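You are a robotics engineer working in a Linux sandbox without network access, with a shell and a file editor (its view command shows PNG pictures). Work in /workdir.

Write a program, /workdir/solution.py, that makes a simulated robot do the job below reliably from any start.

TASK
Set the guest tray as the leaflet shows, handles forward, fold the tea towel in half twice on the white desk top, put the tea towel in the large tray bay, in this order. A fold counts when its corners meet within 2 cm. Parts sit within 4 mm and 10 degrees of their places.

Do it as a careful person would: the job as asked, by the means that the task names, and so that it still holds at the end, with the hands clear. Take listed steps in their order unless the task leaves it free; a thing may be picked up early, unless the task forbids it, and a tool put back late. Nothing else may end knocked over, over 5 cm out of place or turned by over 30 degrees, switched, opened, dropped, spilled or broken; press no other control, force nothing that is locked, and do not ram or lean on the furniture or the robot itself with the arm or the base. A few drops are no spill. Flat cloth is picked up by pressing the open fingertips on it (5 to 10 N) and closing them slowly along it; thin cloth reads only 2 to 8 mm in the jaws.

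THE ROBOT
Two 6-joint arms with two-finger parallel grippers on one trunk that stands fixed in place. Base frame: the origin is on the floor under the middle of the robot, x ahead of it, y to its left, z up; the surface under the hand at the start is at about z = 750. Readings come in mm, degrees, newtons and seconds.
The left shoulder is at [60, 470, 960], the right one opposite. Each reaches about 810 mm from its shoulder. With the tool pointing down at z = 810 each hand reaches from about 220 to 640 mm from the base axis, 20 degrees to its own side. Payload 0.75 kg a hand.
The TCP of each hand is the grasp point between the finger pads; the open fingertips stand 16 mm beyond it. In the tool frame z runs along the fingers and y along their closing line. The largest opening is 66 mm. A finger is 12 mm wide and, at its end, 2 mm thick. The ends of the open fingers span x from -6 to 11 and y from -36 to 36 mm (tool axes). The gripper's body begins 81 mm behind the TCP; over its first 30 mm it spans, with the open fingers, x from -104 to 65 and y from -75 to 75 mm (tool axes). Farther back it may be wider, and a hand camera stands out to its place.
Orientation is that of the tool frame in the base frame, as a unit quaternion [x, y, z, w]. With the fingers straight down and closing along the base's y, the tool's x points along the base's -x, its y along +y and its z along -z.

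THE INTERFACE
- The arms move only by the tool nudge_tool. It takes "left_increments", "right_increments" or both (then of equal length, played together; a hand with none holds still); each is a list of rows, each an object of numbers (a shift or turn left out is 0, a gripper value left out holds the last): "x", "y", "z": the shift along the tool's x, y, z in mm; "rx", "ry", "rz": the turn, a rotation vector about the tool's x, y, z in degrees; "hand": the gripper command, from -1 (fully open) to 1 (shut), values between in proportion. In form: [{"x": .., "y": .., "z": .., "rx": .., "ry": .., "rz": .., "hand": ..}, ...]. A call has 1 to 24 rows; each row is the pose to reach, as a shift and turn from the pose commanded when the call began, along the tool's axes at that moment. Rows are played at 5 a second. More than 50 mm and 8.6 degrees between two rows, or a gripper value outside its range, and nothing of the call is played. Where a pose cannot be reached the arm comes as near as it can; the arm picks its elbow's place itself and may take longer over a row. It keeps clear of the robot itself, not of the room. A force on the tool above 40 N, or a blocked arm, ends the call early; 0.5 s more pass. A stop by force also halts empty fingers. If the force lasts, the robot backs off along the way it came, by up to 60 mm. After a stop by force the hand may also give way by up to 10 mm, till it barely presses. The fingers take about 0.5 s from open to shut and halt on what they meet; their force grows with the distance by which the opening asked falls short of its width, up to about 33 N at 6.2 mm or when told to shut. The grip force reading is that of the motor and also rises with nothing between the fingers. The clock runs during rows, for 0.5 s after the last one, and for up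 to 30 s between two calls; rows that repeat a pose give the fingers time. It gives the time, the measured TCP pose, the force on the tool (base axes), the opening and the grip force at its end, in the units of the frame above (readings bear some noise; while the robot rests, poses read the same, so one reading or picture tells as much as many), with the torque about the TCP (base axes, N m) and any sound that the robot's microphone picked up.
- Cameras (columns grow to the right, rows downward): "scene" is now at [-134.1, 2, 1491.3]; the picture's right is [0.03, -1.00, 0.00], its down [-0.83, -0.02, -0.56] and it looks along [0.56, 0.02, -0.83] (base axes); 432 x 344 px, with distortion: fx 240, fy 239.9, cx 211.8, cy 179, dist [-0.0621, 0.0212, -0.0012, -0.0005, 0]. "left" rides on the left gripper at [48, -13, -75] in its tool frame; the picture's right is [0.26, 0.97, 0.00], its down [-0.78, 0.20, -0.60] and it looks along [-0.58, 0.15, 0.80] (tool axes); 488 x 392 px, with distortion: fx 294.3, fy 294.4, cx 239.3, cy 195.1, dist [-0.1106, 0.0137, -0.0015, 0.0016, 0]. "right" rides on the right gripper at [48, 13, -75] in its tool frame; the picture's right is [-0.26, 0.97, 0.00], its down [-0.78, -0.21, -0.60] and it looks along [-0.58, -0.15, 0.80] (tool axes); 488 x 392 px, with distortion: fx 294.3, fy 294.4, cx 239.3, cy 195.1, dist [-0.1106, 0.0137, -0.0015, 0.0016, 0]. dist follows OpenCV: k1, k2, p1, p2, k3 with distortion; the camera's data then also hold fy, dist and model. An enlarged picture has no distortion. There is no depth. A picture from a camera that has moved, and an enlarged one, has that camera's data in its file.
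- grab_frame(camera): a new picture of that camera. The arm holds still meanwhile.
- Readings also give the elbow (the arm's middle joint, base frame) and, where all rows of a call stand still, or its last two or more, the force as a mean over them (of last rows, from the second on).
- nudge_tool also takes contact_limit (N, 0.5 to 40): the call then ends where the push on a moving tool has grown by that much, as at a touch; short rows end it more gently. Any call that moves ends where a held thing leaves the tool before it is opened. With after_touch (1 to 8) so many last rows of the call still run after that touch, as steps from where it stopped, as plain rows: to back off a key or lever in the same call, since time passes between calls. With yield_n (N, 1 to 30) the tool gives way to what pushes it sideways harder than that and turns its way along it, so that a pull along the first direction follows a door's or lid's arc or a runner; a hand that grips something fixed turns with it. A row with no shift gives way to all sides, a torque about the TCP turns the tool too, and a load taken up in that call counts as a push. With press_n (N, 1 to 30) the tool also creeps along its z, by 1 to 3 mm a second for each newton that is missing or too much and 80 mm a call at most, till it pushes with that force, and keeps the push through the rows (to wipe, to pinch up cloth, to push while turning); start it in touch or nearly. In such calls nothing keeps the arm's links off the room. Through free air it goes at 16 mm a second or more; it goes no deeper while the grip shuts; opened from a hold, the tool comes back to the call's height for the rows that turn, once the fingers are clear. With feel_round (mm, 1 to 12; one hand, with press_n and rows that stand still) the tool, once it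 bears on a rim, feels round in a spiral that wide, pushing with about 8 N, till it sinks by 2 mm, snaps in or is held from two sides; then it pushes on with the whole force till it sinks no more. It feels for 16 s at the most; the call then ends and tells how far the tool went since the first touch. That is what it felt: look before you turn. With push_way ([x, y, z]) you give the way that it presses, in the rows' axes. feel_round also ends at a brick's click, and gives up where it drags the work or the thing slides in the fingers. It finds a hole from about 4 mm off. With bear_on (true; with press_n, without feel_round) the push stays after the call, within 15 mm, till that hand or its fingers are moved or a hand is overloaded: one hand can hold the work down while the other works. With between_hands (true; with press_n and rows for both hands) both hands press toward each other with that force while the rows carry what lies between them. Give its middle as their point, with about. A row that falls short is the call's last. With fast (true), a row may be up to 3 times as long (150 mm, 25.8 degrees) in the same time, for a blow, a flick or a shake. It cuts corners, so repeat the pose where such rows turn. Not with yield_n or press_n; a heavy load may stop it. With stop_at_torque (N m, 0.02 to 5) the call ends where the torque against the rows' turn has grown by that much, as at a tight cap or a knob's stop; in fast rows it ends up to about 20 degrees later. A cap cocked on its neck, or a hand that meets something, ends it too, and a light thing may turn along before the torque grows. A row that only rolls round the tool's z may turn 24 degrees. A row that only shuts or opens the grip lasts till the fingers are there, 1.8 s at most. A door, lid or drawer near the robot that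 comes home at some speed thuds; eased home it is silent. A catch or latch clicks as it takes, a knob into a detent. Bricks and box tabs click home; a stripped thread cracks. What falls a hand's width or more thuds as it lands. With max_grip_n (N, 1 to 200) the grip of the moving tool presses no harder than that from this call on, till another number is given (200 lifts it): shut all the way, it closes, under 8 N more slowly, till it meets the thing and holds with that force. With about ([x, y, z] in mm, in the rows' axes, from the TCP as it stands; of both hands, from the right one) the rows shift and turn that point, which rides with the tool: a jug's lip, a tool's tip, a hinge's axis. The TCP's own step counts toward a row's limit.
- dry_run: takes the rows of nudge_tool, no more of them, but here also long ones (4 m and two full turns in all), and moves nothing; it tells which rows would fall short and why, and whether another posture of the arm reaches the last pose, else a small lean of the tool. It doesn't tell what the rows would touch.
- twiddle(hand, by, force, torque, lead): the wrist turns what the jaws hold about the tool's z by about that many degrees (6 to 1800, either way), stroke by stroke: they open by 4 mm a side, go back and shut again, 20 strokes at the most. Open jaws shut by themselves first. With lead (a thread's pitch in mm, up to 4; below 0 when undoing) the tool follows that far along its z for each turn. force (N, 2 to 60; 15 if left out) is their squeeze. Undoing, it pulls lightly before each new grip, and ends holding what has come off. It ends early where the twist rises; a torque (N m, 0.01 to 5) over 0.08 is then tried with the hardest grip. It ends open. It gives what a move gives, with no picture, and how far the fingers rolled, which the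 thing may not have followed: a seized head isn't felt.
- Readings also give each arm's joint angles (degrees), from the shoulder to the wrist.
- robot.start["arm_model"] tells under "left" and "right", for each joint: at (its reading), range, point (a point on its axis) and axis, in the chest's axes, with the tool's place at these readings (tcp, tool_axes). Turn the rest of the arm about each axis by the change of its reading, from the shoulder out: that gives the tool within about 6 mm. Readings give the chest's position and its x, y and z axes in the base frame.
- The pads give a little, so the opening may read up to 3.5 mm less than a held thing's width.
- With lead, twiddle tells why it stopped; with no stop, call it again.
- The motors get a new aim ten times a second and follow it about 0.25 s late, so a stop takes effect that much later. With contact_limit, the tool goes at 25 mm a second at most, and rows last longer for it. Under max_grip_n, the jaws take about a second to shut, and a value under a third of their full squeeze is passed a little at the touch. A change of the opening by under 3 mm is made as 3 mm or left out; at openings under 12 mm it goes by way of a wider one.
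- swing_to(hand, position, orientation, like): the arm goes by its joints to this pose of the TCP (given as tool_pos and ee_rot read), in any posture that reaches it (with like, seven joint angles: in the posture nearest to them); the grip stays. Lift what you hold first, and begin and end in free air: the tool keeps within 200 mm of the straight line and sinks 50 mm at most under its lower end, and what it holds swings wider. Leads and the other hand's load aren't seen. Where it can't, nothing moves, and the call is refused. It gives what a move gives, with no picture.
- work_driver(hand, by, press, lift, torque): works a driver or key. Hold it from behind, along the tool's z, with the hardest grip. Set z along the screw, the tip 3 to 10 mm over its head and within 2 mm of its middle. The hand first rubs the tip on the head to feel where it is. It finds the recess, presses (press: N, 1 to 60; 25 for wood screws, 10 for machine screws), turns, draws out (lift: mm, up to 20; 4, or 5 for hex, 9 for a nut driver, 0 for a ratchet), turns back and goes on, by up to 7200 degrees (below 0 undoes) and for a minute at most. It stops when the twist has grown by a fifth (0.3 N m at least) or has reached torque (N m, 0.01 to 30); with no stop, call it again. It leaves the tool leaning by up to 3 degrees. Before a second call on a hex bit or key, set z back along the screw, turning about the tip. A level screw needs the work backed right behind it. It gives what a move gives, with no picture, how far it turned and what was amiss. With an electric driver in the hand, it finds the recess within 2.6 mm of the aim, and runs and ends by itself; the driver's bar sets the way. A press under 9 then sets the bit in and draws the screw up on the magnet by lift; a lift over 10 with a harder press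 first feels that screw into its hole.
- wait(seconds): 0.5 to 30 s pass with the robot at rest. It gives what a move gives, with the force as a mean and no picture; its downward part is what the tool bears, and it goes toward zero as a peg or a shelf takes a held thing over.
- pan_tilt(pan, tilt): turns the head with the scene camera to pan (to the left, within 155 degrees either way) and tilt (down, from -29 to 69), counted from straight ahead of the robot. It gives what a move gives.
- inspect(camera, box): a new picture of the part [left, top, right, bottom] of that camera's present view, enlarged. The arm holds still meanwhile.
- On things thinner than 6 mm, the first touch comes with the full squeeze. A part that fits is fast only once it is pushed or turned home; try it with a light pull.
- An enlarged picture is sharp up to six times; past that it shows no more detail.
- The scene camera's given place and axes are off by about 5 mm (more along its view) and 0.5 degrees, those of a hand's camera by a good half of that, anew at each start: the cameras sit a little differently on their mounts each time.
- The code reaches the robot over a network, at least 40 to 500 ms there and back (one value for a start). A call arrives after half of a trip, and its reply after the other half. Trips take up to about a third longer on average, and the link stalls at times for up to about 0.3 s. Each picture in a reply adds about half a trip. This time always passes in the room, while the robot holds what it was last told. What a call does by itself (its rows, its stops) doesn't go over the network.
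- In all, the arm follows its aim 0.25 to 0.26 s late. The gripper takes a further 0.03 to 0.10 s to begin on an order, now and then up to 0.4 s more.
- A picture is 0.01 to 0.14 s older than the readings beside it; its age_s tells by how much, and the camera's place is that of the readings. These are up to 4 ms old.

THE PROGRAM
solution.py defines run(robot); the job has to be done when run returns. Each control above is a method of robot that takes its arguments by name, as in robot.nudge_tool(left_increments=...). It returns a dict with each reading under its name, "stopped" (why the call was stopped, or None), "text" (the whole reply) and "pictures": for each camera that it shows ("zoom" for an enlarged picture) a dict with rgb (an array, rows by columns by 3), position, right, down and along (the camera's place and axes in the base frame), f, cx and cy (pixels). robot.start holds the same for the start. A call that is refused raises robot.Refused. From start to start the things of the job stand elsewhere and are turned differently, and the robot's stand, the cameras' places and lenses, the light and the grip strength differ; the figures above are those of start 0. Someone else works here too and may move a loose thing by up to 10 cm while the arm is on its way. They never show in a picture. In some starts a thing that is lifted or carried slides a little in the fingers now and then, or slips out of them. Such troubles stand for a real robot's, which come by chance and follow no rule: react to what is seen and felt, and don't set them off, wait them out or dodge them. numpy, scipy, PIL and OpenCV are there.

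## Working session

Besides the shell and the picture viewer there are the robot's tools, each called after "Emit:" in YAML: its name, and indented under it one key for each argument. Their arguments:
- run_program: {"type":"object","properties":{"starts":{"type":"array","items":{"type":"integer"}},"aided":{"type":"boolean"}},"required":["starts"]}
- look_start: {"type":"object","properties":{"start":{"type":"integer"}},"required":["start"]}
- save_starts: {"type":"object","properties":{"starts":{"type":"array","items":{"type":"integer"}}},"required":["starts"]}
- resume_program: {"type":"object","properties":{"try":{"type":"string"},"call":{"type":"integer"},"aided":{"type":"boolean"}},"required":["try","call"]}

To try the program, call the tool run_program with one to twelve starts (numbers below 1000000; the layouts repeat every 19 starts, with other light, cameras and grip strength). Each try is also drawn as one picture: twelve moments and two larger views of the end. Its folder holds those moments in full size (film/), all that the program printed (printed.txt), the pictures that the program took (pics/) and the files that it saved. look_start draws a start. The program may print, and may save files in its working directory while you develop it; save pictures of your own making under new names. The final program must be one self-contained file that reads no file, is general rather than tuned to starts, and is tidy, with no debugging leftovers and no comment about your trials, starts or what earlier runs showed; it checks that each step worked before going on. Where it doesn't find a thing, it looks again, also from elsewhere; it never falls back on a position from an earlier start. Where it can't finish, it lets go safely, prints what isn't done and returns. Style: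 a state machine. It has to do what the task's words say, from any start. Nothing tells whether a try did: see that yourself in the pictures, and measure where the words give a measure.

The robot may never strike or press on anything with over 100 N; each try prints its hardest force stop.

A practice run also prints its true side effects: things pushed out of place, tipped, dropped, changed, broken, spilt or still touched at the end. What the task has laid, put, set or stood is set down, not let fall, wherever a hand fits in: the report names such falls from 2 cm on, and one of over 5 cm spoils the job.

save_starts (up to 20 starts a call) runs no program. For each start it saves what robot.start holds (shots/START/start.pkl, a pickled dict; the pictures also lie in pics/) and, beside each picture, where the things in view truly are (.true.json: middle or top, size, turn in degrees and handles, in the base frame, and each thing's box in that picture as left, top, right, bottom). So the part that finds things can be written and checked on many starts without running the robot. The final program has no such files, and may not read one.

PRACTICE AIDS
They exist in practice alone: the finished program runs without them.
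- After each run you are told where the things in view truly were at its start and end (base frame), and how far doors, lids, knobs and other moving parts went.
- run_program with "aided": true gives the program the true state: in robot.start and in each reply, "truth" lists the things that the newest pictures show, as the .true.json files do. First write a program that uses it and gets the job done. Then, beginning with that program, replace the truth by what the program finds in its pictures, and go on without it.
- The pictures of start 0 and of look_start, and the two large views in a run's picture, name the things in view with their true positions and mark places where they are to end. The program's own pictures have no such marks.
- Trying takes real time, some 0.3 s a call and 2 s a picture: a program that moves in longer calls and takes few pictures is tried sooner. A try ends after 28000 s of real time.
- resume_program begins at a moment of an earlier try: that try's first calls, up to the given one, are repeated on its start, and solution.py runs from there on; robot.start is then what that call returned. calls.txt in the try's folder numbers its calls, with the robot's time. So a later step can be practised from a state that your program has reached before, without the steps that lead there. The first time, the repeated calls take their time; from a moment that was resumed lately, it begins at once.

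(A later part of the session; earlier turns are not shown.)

Emit:
run_program:
  starts: [0,11,1,3,4,6,7,8,9,12,14,16]
  aided: true

```text
start 0: the program ran to its end; ended at 596 s after 278 calls; force stops 0; side effects: none; picture: runs/026_start0/film.png
truly, at the start (base frame, mm): guest tray middle [401.0, 32.0, 760.0], turned -90.0 degrees; red cup holder middle [458.0, -195.0, 776.0], turned -180.0 degrees; small white cup middle [353.0, -282.0, 786.0], turned -87.0 degrees; yellow cup holder middle [294.0, -195.0, 776.0], turned -180.0 degrees; small white cup middle [441.0, -297.0, 786.0], turned -117.0 degrees; green cup holder middle [547.0, -173.0, 776.0], turned 88.0 degrees; small white cup middle [395.0, -429.0, 780.0], turned -55.0 degrees; blue cup holder middle [376.0, -195.0, 776.0], turned -180.0 degrees; small white cup middle [555.0, -249.0, 786.0], turned -85.0 degrees; tea towel middle [478.0, 403.0, 751.0], its own corners [[232.0, 465.0, 752.0], [337.0, 190.0, 751.0], [725.0, 341.0, 754.0], [615.0, 617.0, 752.0]], 99% lying open; white desk top top [507.0, 35.0, 750.0], turned -90.0 degrees; large tray bay top [346.0, 31.0, 755.0], turned -90.0 degrees; cup board middle [414.0, -250.0, 753.0], turned -90.0 degrees; tray leaflet middle [699.0, -60.0, 883.0], turned -90.0 degrees
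truly, at the end (base frame, mm): guest tray middle [401.0, 32.0, 760.0], turned -90.0 degrees; red cup holder middle [504.0, 136.0, 775.0], turned -88.0 degrees; small white cup middle [353.0, -282.0, 786.0], turned -87.0 degrees; yellow cup holder middle [506.0, 67.0, 775.0], turned -90.0 degrees; small white cup middle [441.0, -297.0, 786.0], turned -117.0 degrees; green cup holder middle [505.0, -2.0, 775.0], turned -90.0 degrees; small white cup middle [395.0, -429.0, 780.0], turned -55.0 degrees; blue cup holder middle [505.0, -71.0, 775.0], turned -96.0 degrees; small white cup middle [514.0, 144.0, 811.0], turned -117.0 degrees; tea towel middle [478.0, 403.0, 751.0], its own corners [[232.0, 465.0, 752.0], [337.0, 190.0, 751.0], [725.0, 341.0, 754.0], [615.0, 617.0, 752.0]], 99% lying open; white desk top top [507.0, 35.0, 750.0], turned -90.0 degrees; large tray bay top [346.0, 31.0, 755.0], turned -90.0 degrees; cup board middle [414.0, -250.0, 753.0], turned -90.0 degrees
trouble the white cup is not where it was
trouble lost
trouble lost
trouble lost
trouble lost
hops 12 set [0, 1, 1, 1] [0, 0, 0, 0] clock 559.7
real 520 cpu 43

start 11: the program ran to its end; ended at 655 s after 304 calls; force stops 0; side effects: none; picture: runs/026_start11/film.png
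truly, at the start (base frame, mm): guest tray middle [399.0, 32.0, 760.0], turned -87.0 degrees; red cup holder middle [445.0, -179.0, 776.0], turned 180.0 degrees; small white cup middle [317.0, -272.0, 786.0], turned -57.0 degrees; yellow cup holder middle [281.0, -178.0, 776.0], turned 180.0 degrees; small white cup middle [349.0, -384.0, 780.0], turned 157.0 degrees; green cup holder middle [523.0, -247.0, 776.0], turned 7.0 degrees; small white cup middle [444.0, -284.0, 786.0], turned -90.0 degrees; blue cup holder middle [363.0, -179.0, 776.0], turned 180.0 degrees; small white cup middle [526.0, -342.0, 783.0], turned 169.0 degrees; tea towel middle [525.0, 413.0, 751.0], its own corners [[300.0, 528.0, 752.0], [340.0, 236.0, 751.0], [753.0, 298.0, 754.0], [706.0, 591.0, 752.0]], 99% lying open; white desk top top [507.0, 35.0, 750.0], turned -90.0 degrees; large tray bay top [345.0, 29.0, 755.0], turned -87.0 degrees; cup board middle [401.0, -234.0, 753.0], turned -90.0 degrees; tray leaflet middle [702.0, -34.0, 883.0], turned -88.0 degrees
truly, at the end (base frame, mm): guest tray middle [400.0, 32.0, 760.0], turned -87.0 degrees; red cup holder middle [499.0, 140.0, 775.0], turned -83.0 degrees; small white cup middle [317.0, -272.0, 786.0], turned -57.0 degrees; yellow cup holder middle [502.0, 71.0, 776.0], turned -87.0 degrees; small white cup middle [349.0, -384.0, 780.0], turned 157.0 degrees; green cup holder middle [505.0, 2.0, 775.0], turned -87.0 degrees; small white cup middle [508.0, 149.0, 812.0], turned 112.0 degrees; blue cup holder middle [508.0, -67.0, 775.0], turned -88.0 degrees; small white cup middle [526.0, -342.0, 783.0], turned 169.0 degrees; tea towel middle [525.0, 413.0, 751.0], its own corners [[300.0, 528.0, 752.0], [340.0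, 236.0, 751.0], [753.0, 298.0, 754.0], [706.0, 591.0, 752.0]], 99% lying open; white desk top top [507.0, 35.0, 750.0], turned -90.0 degrees; large tray bay top [345.0, 29.0, 755.0], turned -87.0 degrees; cup board middle [401.0, -234.0, 753.0], turned -90.0 degrees
trouble the white cup is not where it was
trouble the red holder is not where it was
trouble the red holder is not where it was
trouble the red holder is not where it was
trouble the red holder is not where it was
hops 12 set [0, 1, 1, 1] [0, 0, 0, 0] clock 649.3
real 536 cpu 44

start 1: the program ran to its end; ended at 564 s after 300 calls; force stops 0; side effects: none; picture: runs/026_start1/film.png
truly, at the start (base frame, mm): guest tray middle [415.0, 36.0, 760.0], turned -87.0 degrees; red cup holder middle [460.0, -414.0, 770.0], turned 89.0 degrees; small white cup middle [322.0, -282.0, 786.0], turned -82.0 degrees; yellow cup holder middle [599.0, -399.0, 770.0], turned -87.0 degrees; small white cup middle [362.0, -413.0, 780.0], turned -138.0 degrees; green cup holder middle [540.0, -195.0, 776.0], turned -180.0 degrees; small white cup middle [484.0, -293.0, 786.0], turned 28.0 degrees; blue cup holder middle [376.0, -195.0, 776.0], turned -180.0 degrees; small white cup middle [460.0, -173.0, 786.0], turned 16.0 degrees; tea towel middle [515.0, 358.0, 751.0], its own corners [[315.0, 513.0, 752.0], [301.0, 219.0, 751.0], [718.0, 202.0, 754.0], [727.0, 500.0, 752.0]], 99% lying open; white desk top top [507.0, 35.0, 750.0], turned -90.0 degrees; large tray bay top [361.0, 33.0, 755.0], turned -87.0 degrees; cup board middle [414.0, -250.0, 753.0], turned -90.0 degrees; tray leaflet middle [702.0, -59.0, 883.0], turned -88.0 degrees
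truly, at the end (base frame, mm): guest tray middle [416.0, 36.0, 760.0], turned -87.0 degrees; red cup holder middle [514.0, 144.0, 775.0], turned -76.0 degrees; small white cup middle [322.0, -282.0, 786.0], turned -82.0 degrees; yellow cup holder middle [517.0, 77.0, 775.0], turned -87.0 degrees; small white cup middle [362.0, -413.0, 780.0], turned -138.0 degrees; green cup holder middle [522.0, 8.0, 775.0], turned -87.0 degrees; small white cup middle [484.0, -293.0, 786.0], turned 28.0 degrees; blue cup holder middle [526.0, -61.0, 775.0], turned -88.0 degrees; small white cup middle [520.0, 153.0, 811.0], turned 43.0 degrees; tea towel middle [515.0, 358.0, 751.0], its own corners [[315.0, 513.0, 752.0], [301.0, 219.0, 751.0], [718.0, 202.0, 754.0], [727.0, 500.0, 752.0]], 99% lying open; white desk top top [507.0, 35.0, 750.0], turned -90.0 degrees; large tray bay top [361.0, 33.0, 755.0], turned -87.0 degrees; cup board middle [414.0, -250.0, 753.0], turned -90.0 degrees
trouble the white cup is not where it was
trouble the red holder is not where it was
trouble the red holder is not where it was
trouble lost
trouble the red holder is not where it was
hops 12 set [0, 1, 1, 1] [0, 0, 0, 0] clock 559.6
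real 489 cpu 45

start 3: the program ran to its end; ended at 767 s after 338 calls; force stops 0; side effects: none; picture: runs/026_start3/film.png
truly, at the start (base frame, mm): guest tray middle [401.0, 16.0, 760.0], turned -89.0 degrees; red cup holder middle [472.0, -419.0, 770.0], turned -106.0 degrees; small white cup middle [294.0, -300.0, 786.0], turned -90.0 degrees; yellow cup holder middle [294.0, -195.0, 776.0], turned 180.0 degrees; small white cup middle [460.0, -302.0, 786.0], turned -69.0 degrees; green cup holder middle [478.0, -196.0, 776.0], turned 119.0 degrees; small white cup middle [674.0, -350.0, 780.0], turned 1.0 degrees; blue cup holder middle [376.0, -195.0, 776.0], turned 180.0 degrees; small white cup middle [540.0, -300.0, 786.0], turned -90.0 degrees; tea towel middle [502.0, 405.0, 751.0], its own corners [[327.0, 587.0, 752.0], [270.0, 297.0, 751.0], [680.0, 222.0, 754.0], [732.0, 515.0, 752.0]], 99% lying open; white desk top top [507.0, 34.0, 750.0], turned -90.0 degrees; large tray bay top [346.0, 15.0, 755.0], turned -89.0 degrees; cup board middle [414.0, -250.0, 753.0], turned -90.0 degrees; tray leaflet middle [704.0, -37.0, 883.0], turned -88.0 degrees
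truly, at the end (base frame, mm): guest tray middle [401.0, 16.0, 760.0], turned -89.0 degrees; red cup holder middle [503.0, 120.0, 775.0], turned -85.0 degrees; small white cup middle [294.0, -300.0, 786.0], turned -90.0 degrees; yellow cup holder middle [505.0, 53.0, 775.0], turned -90.0 degrees; small white cup middle [513.0, 46.0, 812.0], turned -38.0 degrees; green cup holder middle [506.0, -15.0, 775.0], turned -92.0 degrees; small white cup middle [674.0, -350.0, 780.0], turned 1.0 degrees; blue cup holder middle [507.0, -86.0, 775.0], turned -89.0 degrees; small white cup middle [514.0, 121.0, 789.0], turned 139.0 degrees; tea towel middle [502.0, 405.0, 751.0], its own corners [[327.0, 587.0, 752.0], [270.0, 297.0, 751.0], [680.0, 222.0, 754.0], [732.0, 515.0, 752.0]], 99% lying open; white desk top top [507.0, 34.0, 750.0], turned -90.0 degrees; large tray bay top [346.0, 15.0, 755.0], turned -89.0 degrees; cup board middle [414.0, -250.0, 753.0], turned -90.0 degrees
trouble the green holder is not where it was
trouble the white cup is not where it was
trouble the path is beyond the reach of the left arm
trouble the red holder is not where it was
trouble the red holder is not where it was
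hops 14 set [0, 0, 1, 1] [0, 0, 0, 0] clock 759.3
real 593 cpu 53

start 4: the program ran to its end; ended at 553 s after 283 calls; force stops 0; side effects: none; picture: runs/026_start4/film.png
truly, at the start (base frame, mm): guest tray middle [408.0, 18.0, 760.0], turned -93.0 degrees; red cup holder middle [521.0, -428.0, 770.0], turned -84.0 degrees; small white cup middle [294.0, -300.0, 786.0], turned -90.0 degrees; yellow cup holder middle [350.0, -421.0, 770.0], turned 107.0 degrees; small white cup middle [386.0, -288.0, 786.0], turned -80.0 degrees; green cup holder middle [540.0, -195.0, 776.0], turned -180.0 degrees; small white cup middle [696.0, -331.0, 780.0], turned -74.0 degrees; blue cup holder middle [376.0, -195.0, 776.0], turned -180.0 degrees; small white cup middle [485.0, -294.0, 786.0], turned -11.0 degrees; tea towel middle [503.0, 400.0, 751.0], its own corners [[328.0, 583.0, 752.0], [271.0, 293.0, 751.0], [681.0, 217.0, 754.0], [733.0, 509.0, 752.0]], 99% lying open; white desk top top [507.0, 35.0, 750.0], turned -90.0 degrees; large tray bay top [354.0, 21.0, 755.0], turned -93.0 degrees; cup board middle [414.0, -250.0, 753.0], turned -90.0 degrees; tray leaflet middle [703.0, -58.0, 883.0], turned -89.0 degrees
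truly, at the end (base frame, mm): guest tray middle [409.0, 18.0, 760.0], turned -93.0 degrees; red cup holder middle [519.0, 115.0, 775.0], turned -93.0 degrees; small white cup middle [294.0, -300.0, 786.0], turned -90.0 degrees; yellow cup holder middle [515.0, 46.0, 776.0], turned -94.0 degrees; small white cup middle [386.0, -288.0, 786.0], turned -80.0 degrees; green cup holder middle [511.0, -22.0, 775.0], turned -92.0 degrees; small white cup middle [696.0, -331.0, 780.0], turned -74.0 degrees; blue cup holder middle [507.0, -92.0, 775.0], turned -94.0 degrees; small white cup middle [529.0, 115.0, 789.0], turned -164.0 degrees; tea towel middle [503.0, 400.0, 751.0], its own corners [[328.0, 583.0, 752.0], [271.0, 293.0, 751.0], [681.0, 217.0, 754.0], [733.0, 509.0, 752.0]], 99% lying open; white desk top top [507.0, 35.0, 750.0], turned -90.0 degrees; large tray bay top [354.0, 21.0, 755.0], turned -93.0 degrees; cup board middle [414.0, -250.0, 753.0], turned -90.0 degrees
trouble the green holder is not where it was
trouble the handle of the blue holder is not where it seemed
trouble lost
trouble lost
trouble lost
hops 13 set [0, 1, 1, 1] [0, 0, 0, 0] clock 539.0
real 458 cpu 35

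start 6: the program ran to its end; ended at 482 s after 262 calls; force stops 0; side effects: none; picture: runs/026_start6/film.png
truly, at the start (base frame, mm): guest tray middle [364.0, -30.0, 760.0], turned -90.0 degrees; red cup holder middle [281.0, -451.0, 770.0], turned 72.0 degrees; small white cup middle [244.0, -350.0, 786.0], turned -90.0 degrees; yellow cup holder middle [244.0, -245.0, 776.0], turned 180.0 degrees; small white cup middle [384.0, -339.0, 786.0], turned 169.0 degrees; green cup holder middle [439.0, -239.0, 776.0], turned 54.0 degrees; small white cup middle [450.0, -468.0, 780.0], turned 2.0 degrees; blue cup holder middle [326.0, -245.0, 776.0], turned 180.0 degrees; small white cup middle [666.0, -360.0, 780.0], turned -66.0 degrees; tea towel middle [487.0, 371.0, 751.0], its own corners [[303.0, 545.0, 752.0], [260.0, 253.0, 751.0], [673.0, 196.0, 754.0], [712.0, 491.0, 752.0]], 99% lying open; white desk top top [457.0, -16.0, 750.0], turned -90.0 degrees; large tray bay top [309.0, -30.0, 755.0], turned -90.0 degrees; cup board middle [364.0, -300.0, 753.0], turned -90.0 degrees; tray leaflet middle [648.0, -92.0, 883.0], turned -88.0 degrees
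truly, at the end (base frame, mm): guest tray middle [364.0, -30.0, 760.0], turned -90.0 degrees; red cup holder middle [469.0, 72.0, 775.0], turned -87.0 degrees; small white cup middle [244.0, -350.0, 786.0], turned -90.0 degrees; yellow cup holder middle [469.0, 5.0, 775.0], turned -90.0 degrees; small white cup middle [485.0, 68.0, 811.0], turned 60.0 degrees; green cup holder middle [469.0, -63.0, 775.0], turned -94.0 degrees; small white cup middle [450.0, -468.0, 780.0], turned 2.0 degrees; blue cup holder middle [468.0, -134.0, 775.0], turned -91.0 degrees; small white cup middle [666.0, -360.0, 780.0], turned -66.0 degrees; tea towel middle [487.0, 371.0, 751.0], its own corners [[303.0, 545.0, 752.0], [260.0, 253.0, 751.0], [673.0, 196.0, 754.0], [712.0, 491.0, 752.0]], 99% lying open; white desk top top [457.0, -16.0, 750.0], turned -90.0 degrees; large tray bay top [309.0, -30.0, 755.0], turned -90.0 degrees; cup board middle [364.0, -300.0, 753.0], turned -90.0 degrees
trouble the white cup is not where it was
trouble lost
trouble lost
trouble the red holder is not where it was
trouble the red holder is not where it was
hops 11 set [0, 1, 1, 1] [0, 0, 0, 0] clock 479.6
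real 432 cpu 35

start 7: the program ran to its end; ended at 619 s after 303 calls; force stops 0; side effects: none; picture: runs/026_start7/film.png
truly, at the start (base frame, mm): guest tray middle [400.0, 49.0, 760.0], turned -93.0 degrees; red cup holder middle [450.0, -175.0, 776.0], turned 179.0 degrees; small white cup middle [455.0, -429.0, 780.0], turned 83.0 degrees; yellow cup holder middle [287.0, -172.0, 776.0], turned 179.0 degrees; small white cup middle [458.0, -267.0, 786.0], turned -6.0 degrees; green cup holder middle [643.0, -411.0, 770.0], turned 89.0 degrees; small white cup middle [542.0, -251.0, 786.0], turned 152.0 degrees; blue cup holder middle [365.0, -169.0, 776.0], turned 9.0 degrees; small white cup middle [546.0, -170.0, 786.0], turned -87.0 degrees; tea towel middle [496.0, 405.0, 751.0], its own corners [[340.0, 605.0, 752.0], [253.0, 323.0, 751.0], [653.0, 204.0, 754.0], [735.0, 490.0, 752.0]], 99% lying open; white desk top top [507.0, 34.0, 750.0], turned -90.0 degrees; large tray bay top [346.0, 52.0, 755.0], turned -93.0 degrees; cup board middle [405.0, -229.0, 753.0], turned -91.0 degrees
truly, at the end (base frame, mm): guest tray middle [400.0, 49.0, 760.0], turned -93.0 degrees; red cup holder middle [509.0, 147.0, 775.0], turned -95.0 degrees; small white cup middle [455.0, -429.0, 780.0], turned 83.0 degrees; yellow cup holder middle [507.0, 77.0, 775.0], turned -92.0 degrees; small white cup middle [458.0, -267.0, 786.0], turned -6.0 degrees; green cup holder middle [502.0, 8.0, 775.0], turned -92.0 degrees; small white cup middle [542.0, -251.0, 786.0], turned 152.0 degrees; blue cup holder middle [499.0, -59.0, 775.0], turned -94.0 degrees; small white cup middle [512.0, 146.0, 811.0], turned -111.0 degrees;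 tea towel middle [496.0, 405.0, 751.0], its own corners [[340.0, 605.0, 752.0], [253.0, 323.0, 751.0], [653.0, 204.0, 754.0], [735.0, 490.0, 752.0]], 99% lying open; white desk top top [507.0, 34.0, 750.0], turned -90.0 degrees; large tray bay top [346.0, 52.0, 755.0], turned -93.0 degrees; cup board middle [405.0, -229.0, 753.0], turned -91.0 degrees
trouble the red holder is not where it was
trouble the yellow holder is not where it was
trouble the white cup is not where it was
trouble the white cup is not where it was
trouble lost
hops 12 set [0, 1, 1, 1] [0, 0, 0, 0] clock 611.3
real 482 cpu 36

start 8: the program ran to its end; ended at 587 s after 271 calls; force stops 0; side effects: none; picture: runs/026_start8/film.png
truly, at the start (base frame, mm): guest tray middle [368.0, -18.0, 760.0], turned -87.0 degrees; red cup holder middle [415.0, -346.0, 776.0], turned -95.0 degrees; small white cup middle [249.0, -481.0, 780.0], turned 68.0 degrees; yellow cup holder middle [244.0, -245.0, 776.0], turned 180.0 degrees; small white cup middle [326.0, -350.0, 786.0], turned -90.0 degrees; green cup holder middle [456.0, -252.0, 776.0], turned 19.0 degrees; small white cup middle [334.0, -480.0, 780.0], turned -171.0 degrees; blue cup holder middle [329.0, -236.0, 776.0], turned -94.0 degrees; small white cup middle [621.0, -379.0, 780.0], turned 63.0 degrees; tea towel middle [464.0, 397.0, 751.0], its own corners [[247.0, 527.0, 752.0], [268.0, 233.0, 751.0], [684.0, 267.0, 754.0], [657.0, 563.0, 752.0]], 99% lying open; white desk top top [457.0, -16.0, 750.0], turned -90.0 degrees; large tray bay top [314.0, -20.0, 755.0], turned -87.0 degrees; cup board middle [364.0, -300.0, 753.0], turned -90.0 degrees; tray leaflet middle [651.0, -101.0, 883.0], turned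 -90.0 degrees
truly, at the end (base frame, mm): guest tray middle [368.0, -18.0, 760.0], turned -87.0 degrees; red cup holder middle [467.0, 90.0, 775.0], turned -80.0 degrees; small white cup middle [249.0, -481.0, 780.0], turned 68.0 degrees; yellow cup holder middle [471.0, 21.0, 775.0], turned -88.0 degrees; small white cup middle [474.0, 98.0, 812.0], turned 3.0 degrees; green cup holder middle [475.0, -47.0, 775.0], turned -87.0 degrees; small white cup middle [334.0, -480.0, 780.0], turned -171.0 degrees; blue cup holder middle [478.0, -117.0, 775.0], turned -88.0 degrees; small white cup middle [621.0, -379.0, 780.0], turned 63.0 degrees; tea towel middle [464.0, 397.0, 751.0], its own corners [[247.0, 527.0, 752.0], [268.0, 233.0, 751.0], [684.0, 267.0, 754.0], [657.0, 563.0, 752.0]], 99% lying open; white desk top top [457.0, -16.0, 750.0], turned -90.0 degrees; large tray bay top [314.0, -20.0, 755.0], turned -87.0 degrees; cup board middle [364.0, -300.0, 753.0], turned -90.0 degrees
trouble the white cup is not where it was
trouble the red holder is not where it was
trouble lost
trouble the red holder is not where it was
trouble lost
hops 11 set [0, 1, 1, 1] [0, 0, 0, 0] clock 573.3
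real 488 cpu 40

start 9: the program ran to its end; ended at 464 s after 261 calls; force stops 0; side effects: none; picture: runs/026_start9/film.png
truly, at the start (base frame, mm): guest tray middle [370.0, -31.0, 760.0], turned -87.0 degrees; red cup holder middle [408.0, -245.0, 776.0], turned 180.0 degrees; small white cup middle [266.0, -355.0, 786.0], turned -90.0 degrees; yellow cup holder middle [244.0, -245.0, 776.0], turned 180.0 degrees; small white cup middle [468.0, -463.0, 780.0], turned 154.0 degrees; green cup holder middle [490.0, -245.0, 776.0], turned 180.0 degrees; small white cup middle [351.0, -343.0, 786.0], turned 120.0 degrees; blue cup holder middle [326.0, -245.0, 776.0], turned 180.0 degrees; small white cup middle [490.0, -350.0, 786.0], turned -90.0 degrees; tea towel middle [444.0, 373.0, 751.0], its own corners [[221.0, 493.0, 752.0], [256.0, 200.0, 751.0], [670.0, 253.0, 754.0], [629.0, 548.0, 752.0]], 99% lying open; white desk top top [457.0, -16.0, 750.0], turned -90.0 degrees; large tray bay top [316.0, -33.0, 755.0], turned -87.0 degrees; cup board middle [364.0, -300.0, 753.0], turned -90.0 degrees; tray leaflet middle [659.0, -105.0, 883.0], turned -90.0 degrees
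truly, at the end (base frame, mm): guest tray middle [370.0, -31.0, 760.0], turned -87.0 degrees; red cup holder middle [469.0, 78.0, 775.0], turned -86.0 degrees; small white cup middle [266.0, -355.0, 786.0], turned -90.0 degrees; yellow cup holder middle [473.0, 8.0, 775.0], turned -87.0 degrees; small white cup middle [468.0, -463.0, 780.0], turned 154.0 degrees; green cup holder middle [476.0, -60.0, 776.0], turned -88.0 degrees; small white cup middle [351.0, -343.0, 786.0], turned 120.0 degrees; blue cup holder middle [479.0, -129.0, 775.0], turned -87.0 degrees; small white cup middle [477.0, 85.0, 811.0], turned 141.0 degrees; tea towel middle [444.0, 373.0, 751.0], its own corners [[221.0, 493.0, 752.0], [256.0, 200.0, 751.0], [670.0, 253.0, 754.0], [629.0, 548.0, 752.0]], 99% lying open; white desk top top [457.0, -16.0, 750.0], turned -90.0 degrees; large tray bay top [316.0, -33.0, 755.0], turned -87.0 degrees; cup board middle [364.0, -300.0, 753.0], turned -90.0 degrees
trouble the white cup is not where it was
trouble lost
trouble lost
trouble the red holder is not where it was
trouble lost
hops 11 set [0, 1, 1, 0] [0, 0, 0, 0] clock 459.8
real 400 cpu 33

start 12: the program ran to its end; ended at 492 s after 255 calls; force stops 0; side effects: none; picture: runs/026_start12/film.png
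truly, at the start (base frame, mm): guest tray middle [403.0, 24.0, 760.0], turned -91.0 degrees; red cup holder middle [435.0, -192.0, 776.0], turned -179.0 degrees; small white cup middle [292.0, -403.0, 780.0], turned 45.0 degrees; yellow cup holder middle [271.0, -194.0, 776.0], turned -179.0 degrees; small white cup middle [394.0, -293.0, 786.0], turned -80.0 degrees; green cup holder middle [517.0, -191.0, 776.0], turned -179.0 degrees; small white cup middle [459.0, -427.0, 780.0], turned -161.0 degrees; blue cup holder middle [353.0, -193.0, 776.0], turned -179.0 degrees; small white cup middle [497.0, -279.0, 786.0], turned 87.0 degrees; tea towel middle [527.0, 429.0, 751.0], its own corners [[290.0, 517.0, 752.0], [364.0, 232.0, 751.0], [767.0, 341.0, 754.0], [686.0, 628.0, 752.0]], 99% lying open; white desk top top [507.0, 34.0, 750.0], turned -90.0 degrees; large tray bay top [349.0, 24.0, 755.0], turned -91.0 degrees; cup board middle [392.0, -247.0, 753.0], turned -89.0 degrees; tray leaflet middle [705.0, -74.0, 883.0], turned -92.0 degrees
truly, at the end (base frame, mm): guest tray middle [404.0, 23.0, 760.0], turned -91.0 degrees; red cup holder middle [509.0, 125.0, 775.0], turned -88.0 degrees; small white cup middle [292.0, -403.0, 780.0], turned 45.0 degrees; yellow cup holder middle [301.0, -1.0, 776.0], turned -110.0 degrees; small white cup middle [394.0, -293.0, 786.0], turned -80.0 degrees; green cup holder middle [507.0, -13.0, 775.0], turned -90.0 degrees; small white cup middle [459.0, -427.0, 780.0], turned -161.0 degrees; blue cup holder middle [507.0, -82.0, 775.0], turned -92.0 degrees; small white cup middle [515.0, 130.0, 811.0], turned -119.0 degrees; tea towel middle [527.0, 429.0, 751.0], its own corners [[290.0, 517.0, 752.0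], [364.0, 232.0, 751.0], [767.0, 341.0, 754.0], [686.0, 628.0, 752.0]], 99% lying open; white desk top top [507.0, 34.0, 750.0], turned -90.0 degrees; large tray bay top [349.0, 24.0, 755.0], turned -91.0 degrees; cup board middle [392.0, -247.0, 753.0], turned -89.0 degrees
trouble the right arm was stopped: stopped in row 6 (right hand): the held thing left th
trouble the yellow holder is not where it was
trouble no grip was found for the yellow holder
trouble the handle of the yellow holder is not where it seemed
trouble the white cup is not where it was
hops 10 set [1, 1, 1, 1] [0, 0, 0, 0] clock 489.9
real 389 cpu 29

start 14: the program ran to its end; ended at 718 s after 344 calls; force stops 0; side effects: none; picture: runs/026_start14/film.png
truly, at the start (base frame, mm): guest tray middle [405.0, 44.0, 760.0], turned -86.0 degrees; red cup holder middle [446.0, -180.0, 776.0], turned -177.0 degrees; small white cup middle [288.0, -294.0, 786.0], turned -87.0 degrees; yellow cup holder middle [343.0, -185.0, 776.0], turned -99.0 degrees; small white cup middle [455.0, -279.0, 786.0], turned 162.0 degrees; green cup holder middle [528.0, -176.0, 776.0], turned -177.0 degrees; small white cup middle [708.0, -313.0, 780.0], turned -93.0 degrees; blue cup holder middle [361.0, -444.0, 770.0], turned 46.0 degrees; small white cup middle [545.0, -400.0, 780.0], turned -147.0 degrees; tea towel middle [484.0, 404.0, 751.0], its own corners [[312.0, 589.0, 752.0], [250.0, 301.0, 751.0], [659.0, 218.0, 754.0], [716.0, 510.0, 752.0]], 99% lying open; white desk top top [507.0, 35.0, 750.0], turned -90.0 degrees; large tray bay top [350.0, 40.0, 755.0], turned -86.0 degrees; cup board middle [405.0, -237.0, 753.0], turned -87.0 degrees; tray leaflet middle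 [704.0, -42.0, 883.0], turned -91.0 degrees
truly, at the end (base frame, mm): guest tray middle [405.0, 44.0, 760.0], turned -86.0 degrees; red cup holder middle [502.0, 153.0, 775.0], turned -85.0 degrees; small white cup middle [589.0, 149.0, 774.0], turned -158.0 degrees; yellow cup holder middle [507.0, 84.0, 775.0], turned -85.0 degrees; small white cup middle [513.0, 154.0, 789.0], turned 162.0 degrees; green cup holder middle [511.0, 16.0, 775.0], turned -86.0 degrees; small white cup middle [708.0, -313.0, 780.0], turned -93.0 degrees; blue cup holder middle [515.0, -52.0, 775.0], turned -88.0 degrees; small white cup middle [545.0, -400.0, 780.0], turned -147.0 degrees; tea towel middle [484.0, 404.0, 751.0], its own corners [[312.0, 589.0, 752.0], [250.0, 301.0, 751.0], [659.0, 218.0, 754.0], [716.0, 510.0, 752.0]], 99% lying open; white desk top top [507.0, 35.0, 750.0], turned -90.0 degrees; large tray bay top [350.0, 40.0, 755.0], turned -86.0 degrees; cup board middle [405.0, -237.0, 753.0], turned -87.0 degrees
trouble the white cup is not where it was
trouble the white cup is not where it was
trouble the white cup is not where it was
trouble lost
trouble the red holder is not where it was
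hops 14 set [0, 1, 1, 1] [0, 0, 0, 0] clock 713.0
real 577 cpu 45

start 16: the program ran to its end; ended at 659 s after 323 calls; force stops 1, the hardest at 44 N; side effects: none; picture: runs/026_start16/film.png
truly, at the start (base frame, mm): guest tray middle [394.0, 38.0, 760.0], turned -90.0 degrees; red cup holder middle [450.0, -182.0, 776.0], turned -178.0 degrees; small white cup middle [364.0, -291.0, 786.0], turned 1.0 degrees; yellow cup holder middle [286.0, -187.0, 776.0], turned -178.0 degrees; small white cup middle [495.0, -402.0, 780.0], turned -77.0 degrees; green cup holder middle [532.0, -180.0, 776.0], turned -178.0 degrees; small white cup middle [453.0, -287.0, 786.0], turned -88.0 degrees; blue cup holder middle [368.0, -185.0, 776.0], turned -178.0 degrees; small white cup middle [546.0, -315.0, 786.0], turned 8.0 degrees; tea towel middle [457.0, 408.0, 751.0], its own corners [[224.0, 506.0, 752.0], [286.0, 218.0, 751.0], [692.0, 310.0, 754.0], [625.0, 599.0, 752.0]], 99% lying open; white desk top top [507.0, 35.0, 750.0], turned -90.0 degrees; large tray bay top [339.0, 37.0, 755.0], turned -90.0 degrees; cup board middle [407.0, -238.0, 753.0], turned -88.0 degrees; tray leaflet middle [693.0, -42.0, 883.0], turned -88.0 degrees
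truly, at the end (base frame, mm): guest tray middle [394.0, 38.0, 760.0], turned -90.0 degrees; red cup holder middle [497.0, 142.0, 775.0], turned -85.0 degrees; small white cup middle [364.0, -291.0, 786.0], turned 1.0 degrees; yellow cup holder middle [498.0, 72.0, 775.0], turned -88.0 degrees; small white cup middle [495.0, -402.0, 780.0], turned -77.0 degrees; green cup holder middle [498.0, 5.0, 775.0], turned -89.0 degrees; small white cup middle [506.0, 150.0, 812.0], turned -155.0 degrees; blue cup holder middle [498.0, -65.0, 775.0], turned -90.0 degrees; small white cup middle [546.0, -315.0, 786.0], turned 8.0 degrees; tea towel middle [457.0, 408.0, 751.0], its own corners [[224.0, 506.0, 752.0], [286.0, 218.0, 751.0], [692.0, 310.0, 754.0], [625.0, 599.0, 752.0]], 99% lying open; white desk top top [507.0, 35.0, 750.0], turned -90.0 degrees; large tray bay top [339.0, 37.0, 755.0], turned -90.0 degrees; cup board middle [407.0, -238.0, 753.0], turned -88.0 degrees
trouble the right arm was stopped: stopped in row 6 (right hand): the force on the tool 
trouble the white cup is not where it was
trouble the red holder is not where it was
trouble the red holder is not where it was
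trouble the red holder is not where it was
hops 13 set [0, 1, 1, 1] [0, 0, 0, 0] clock 653.9
real 554 cpu 44
```

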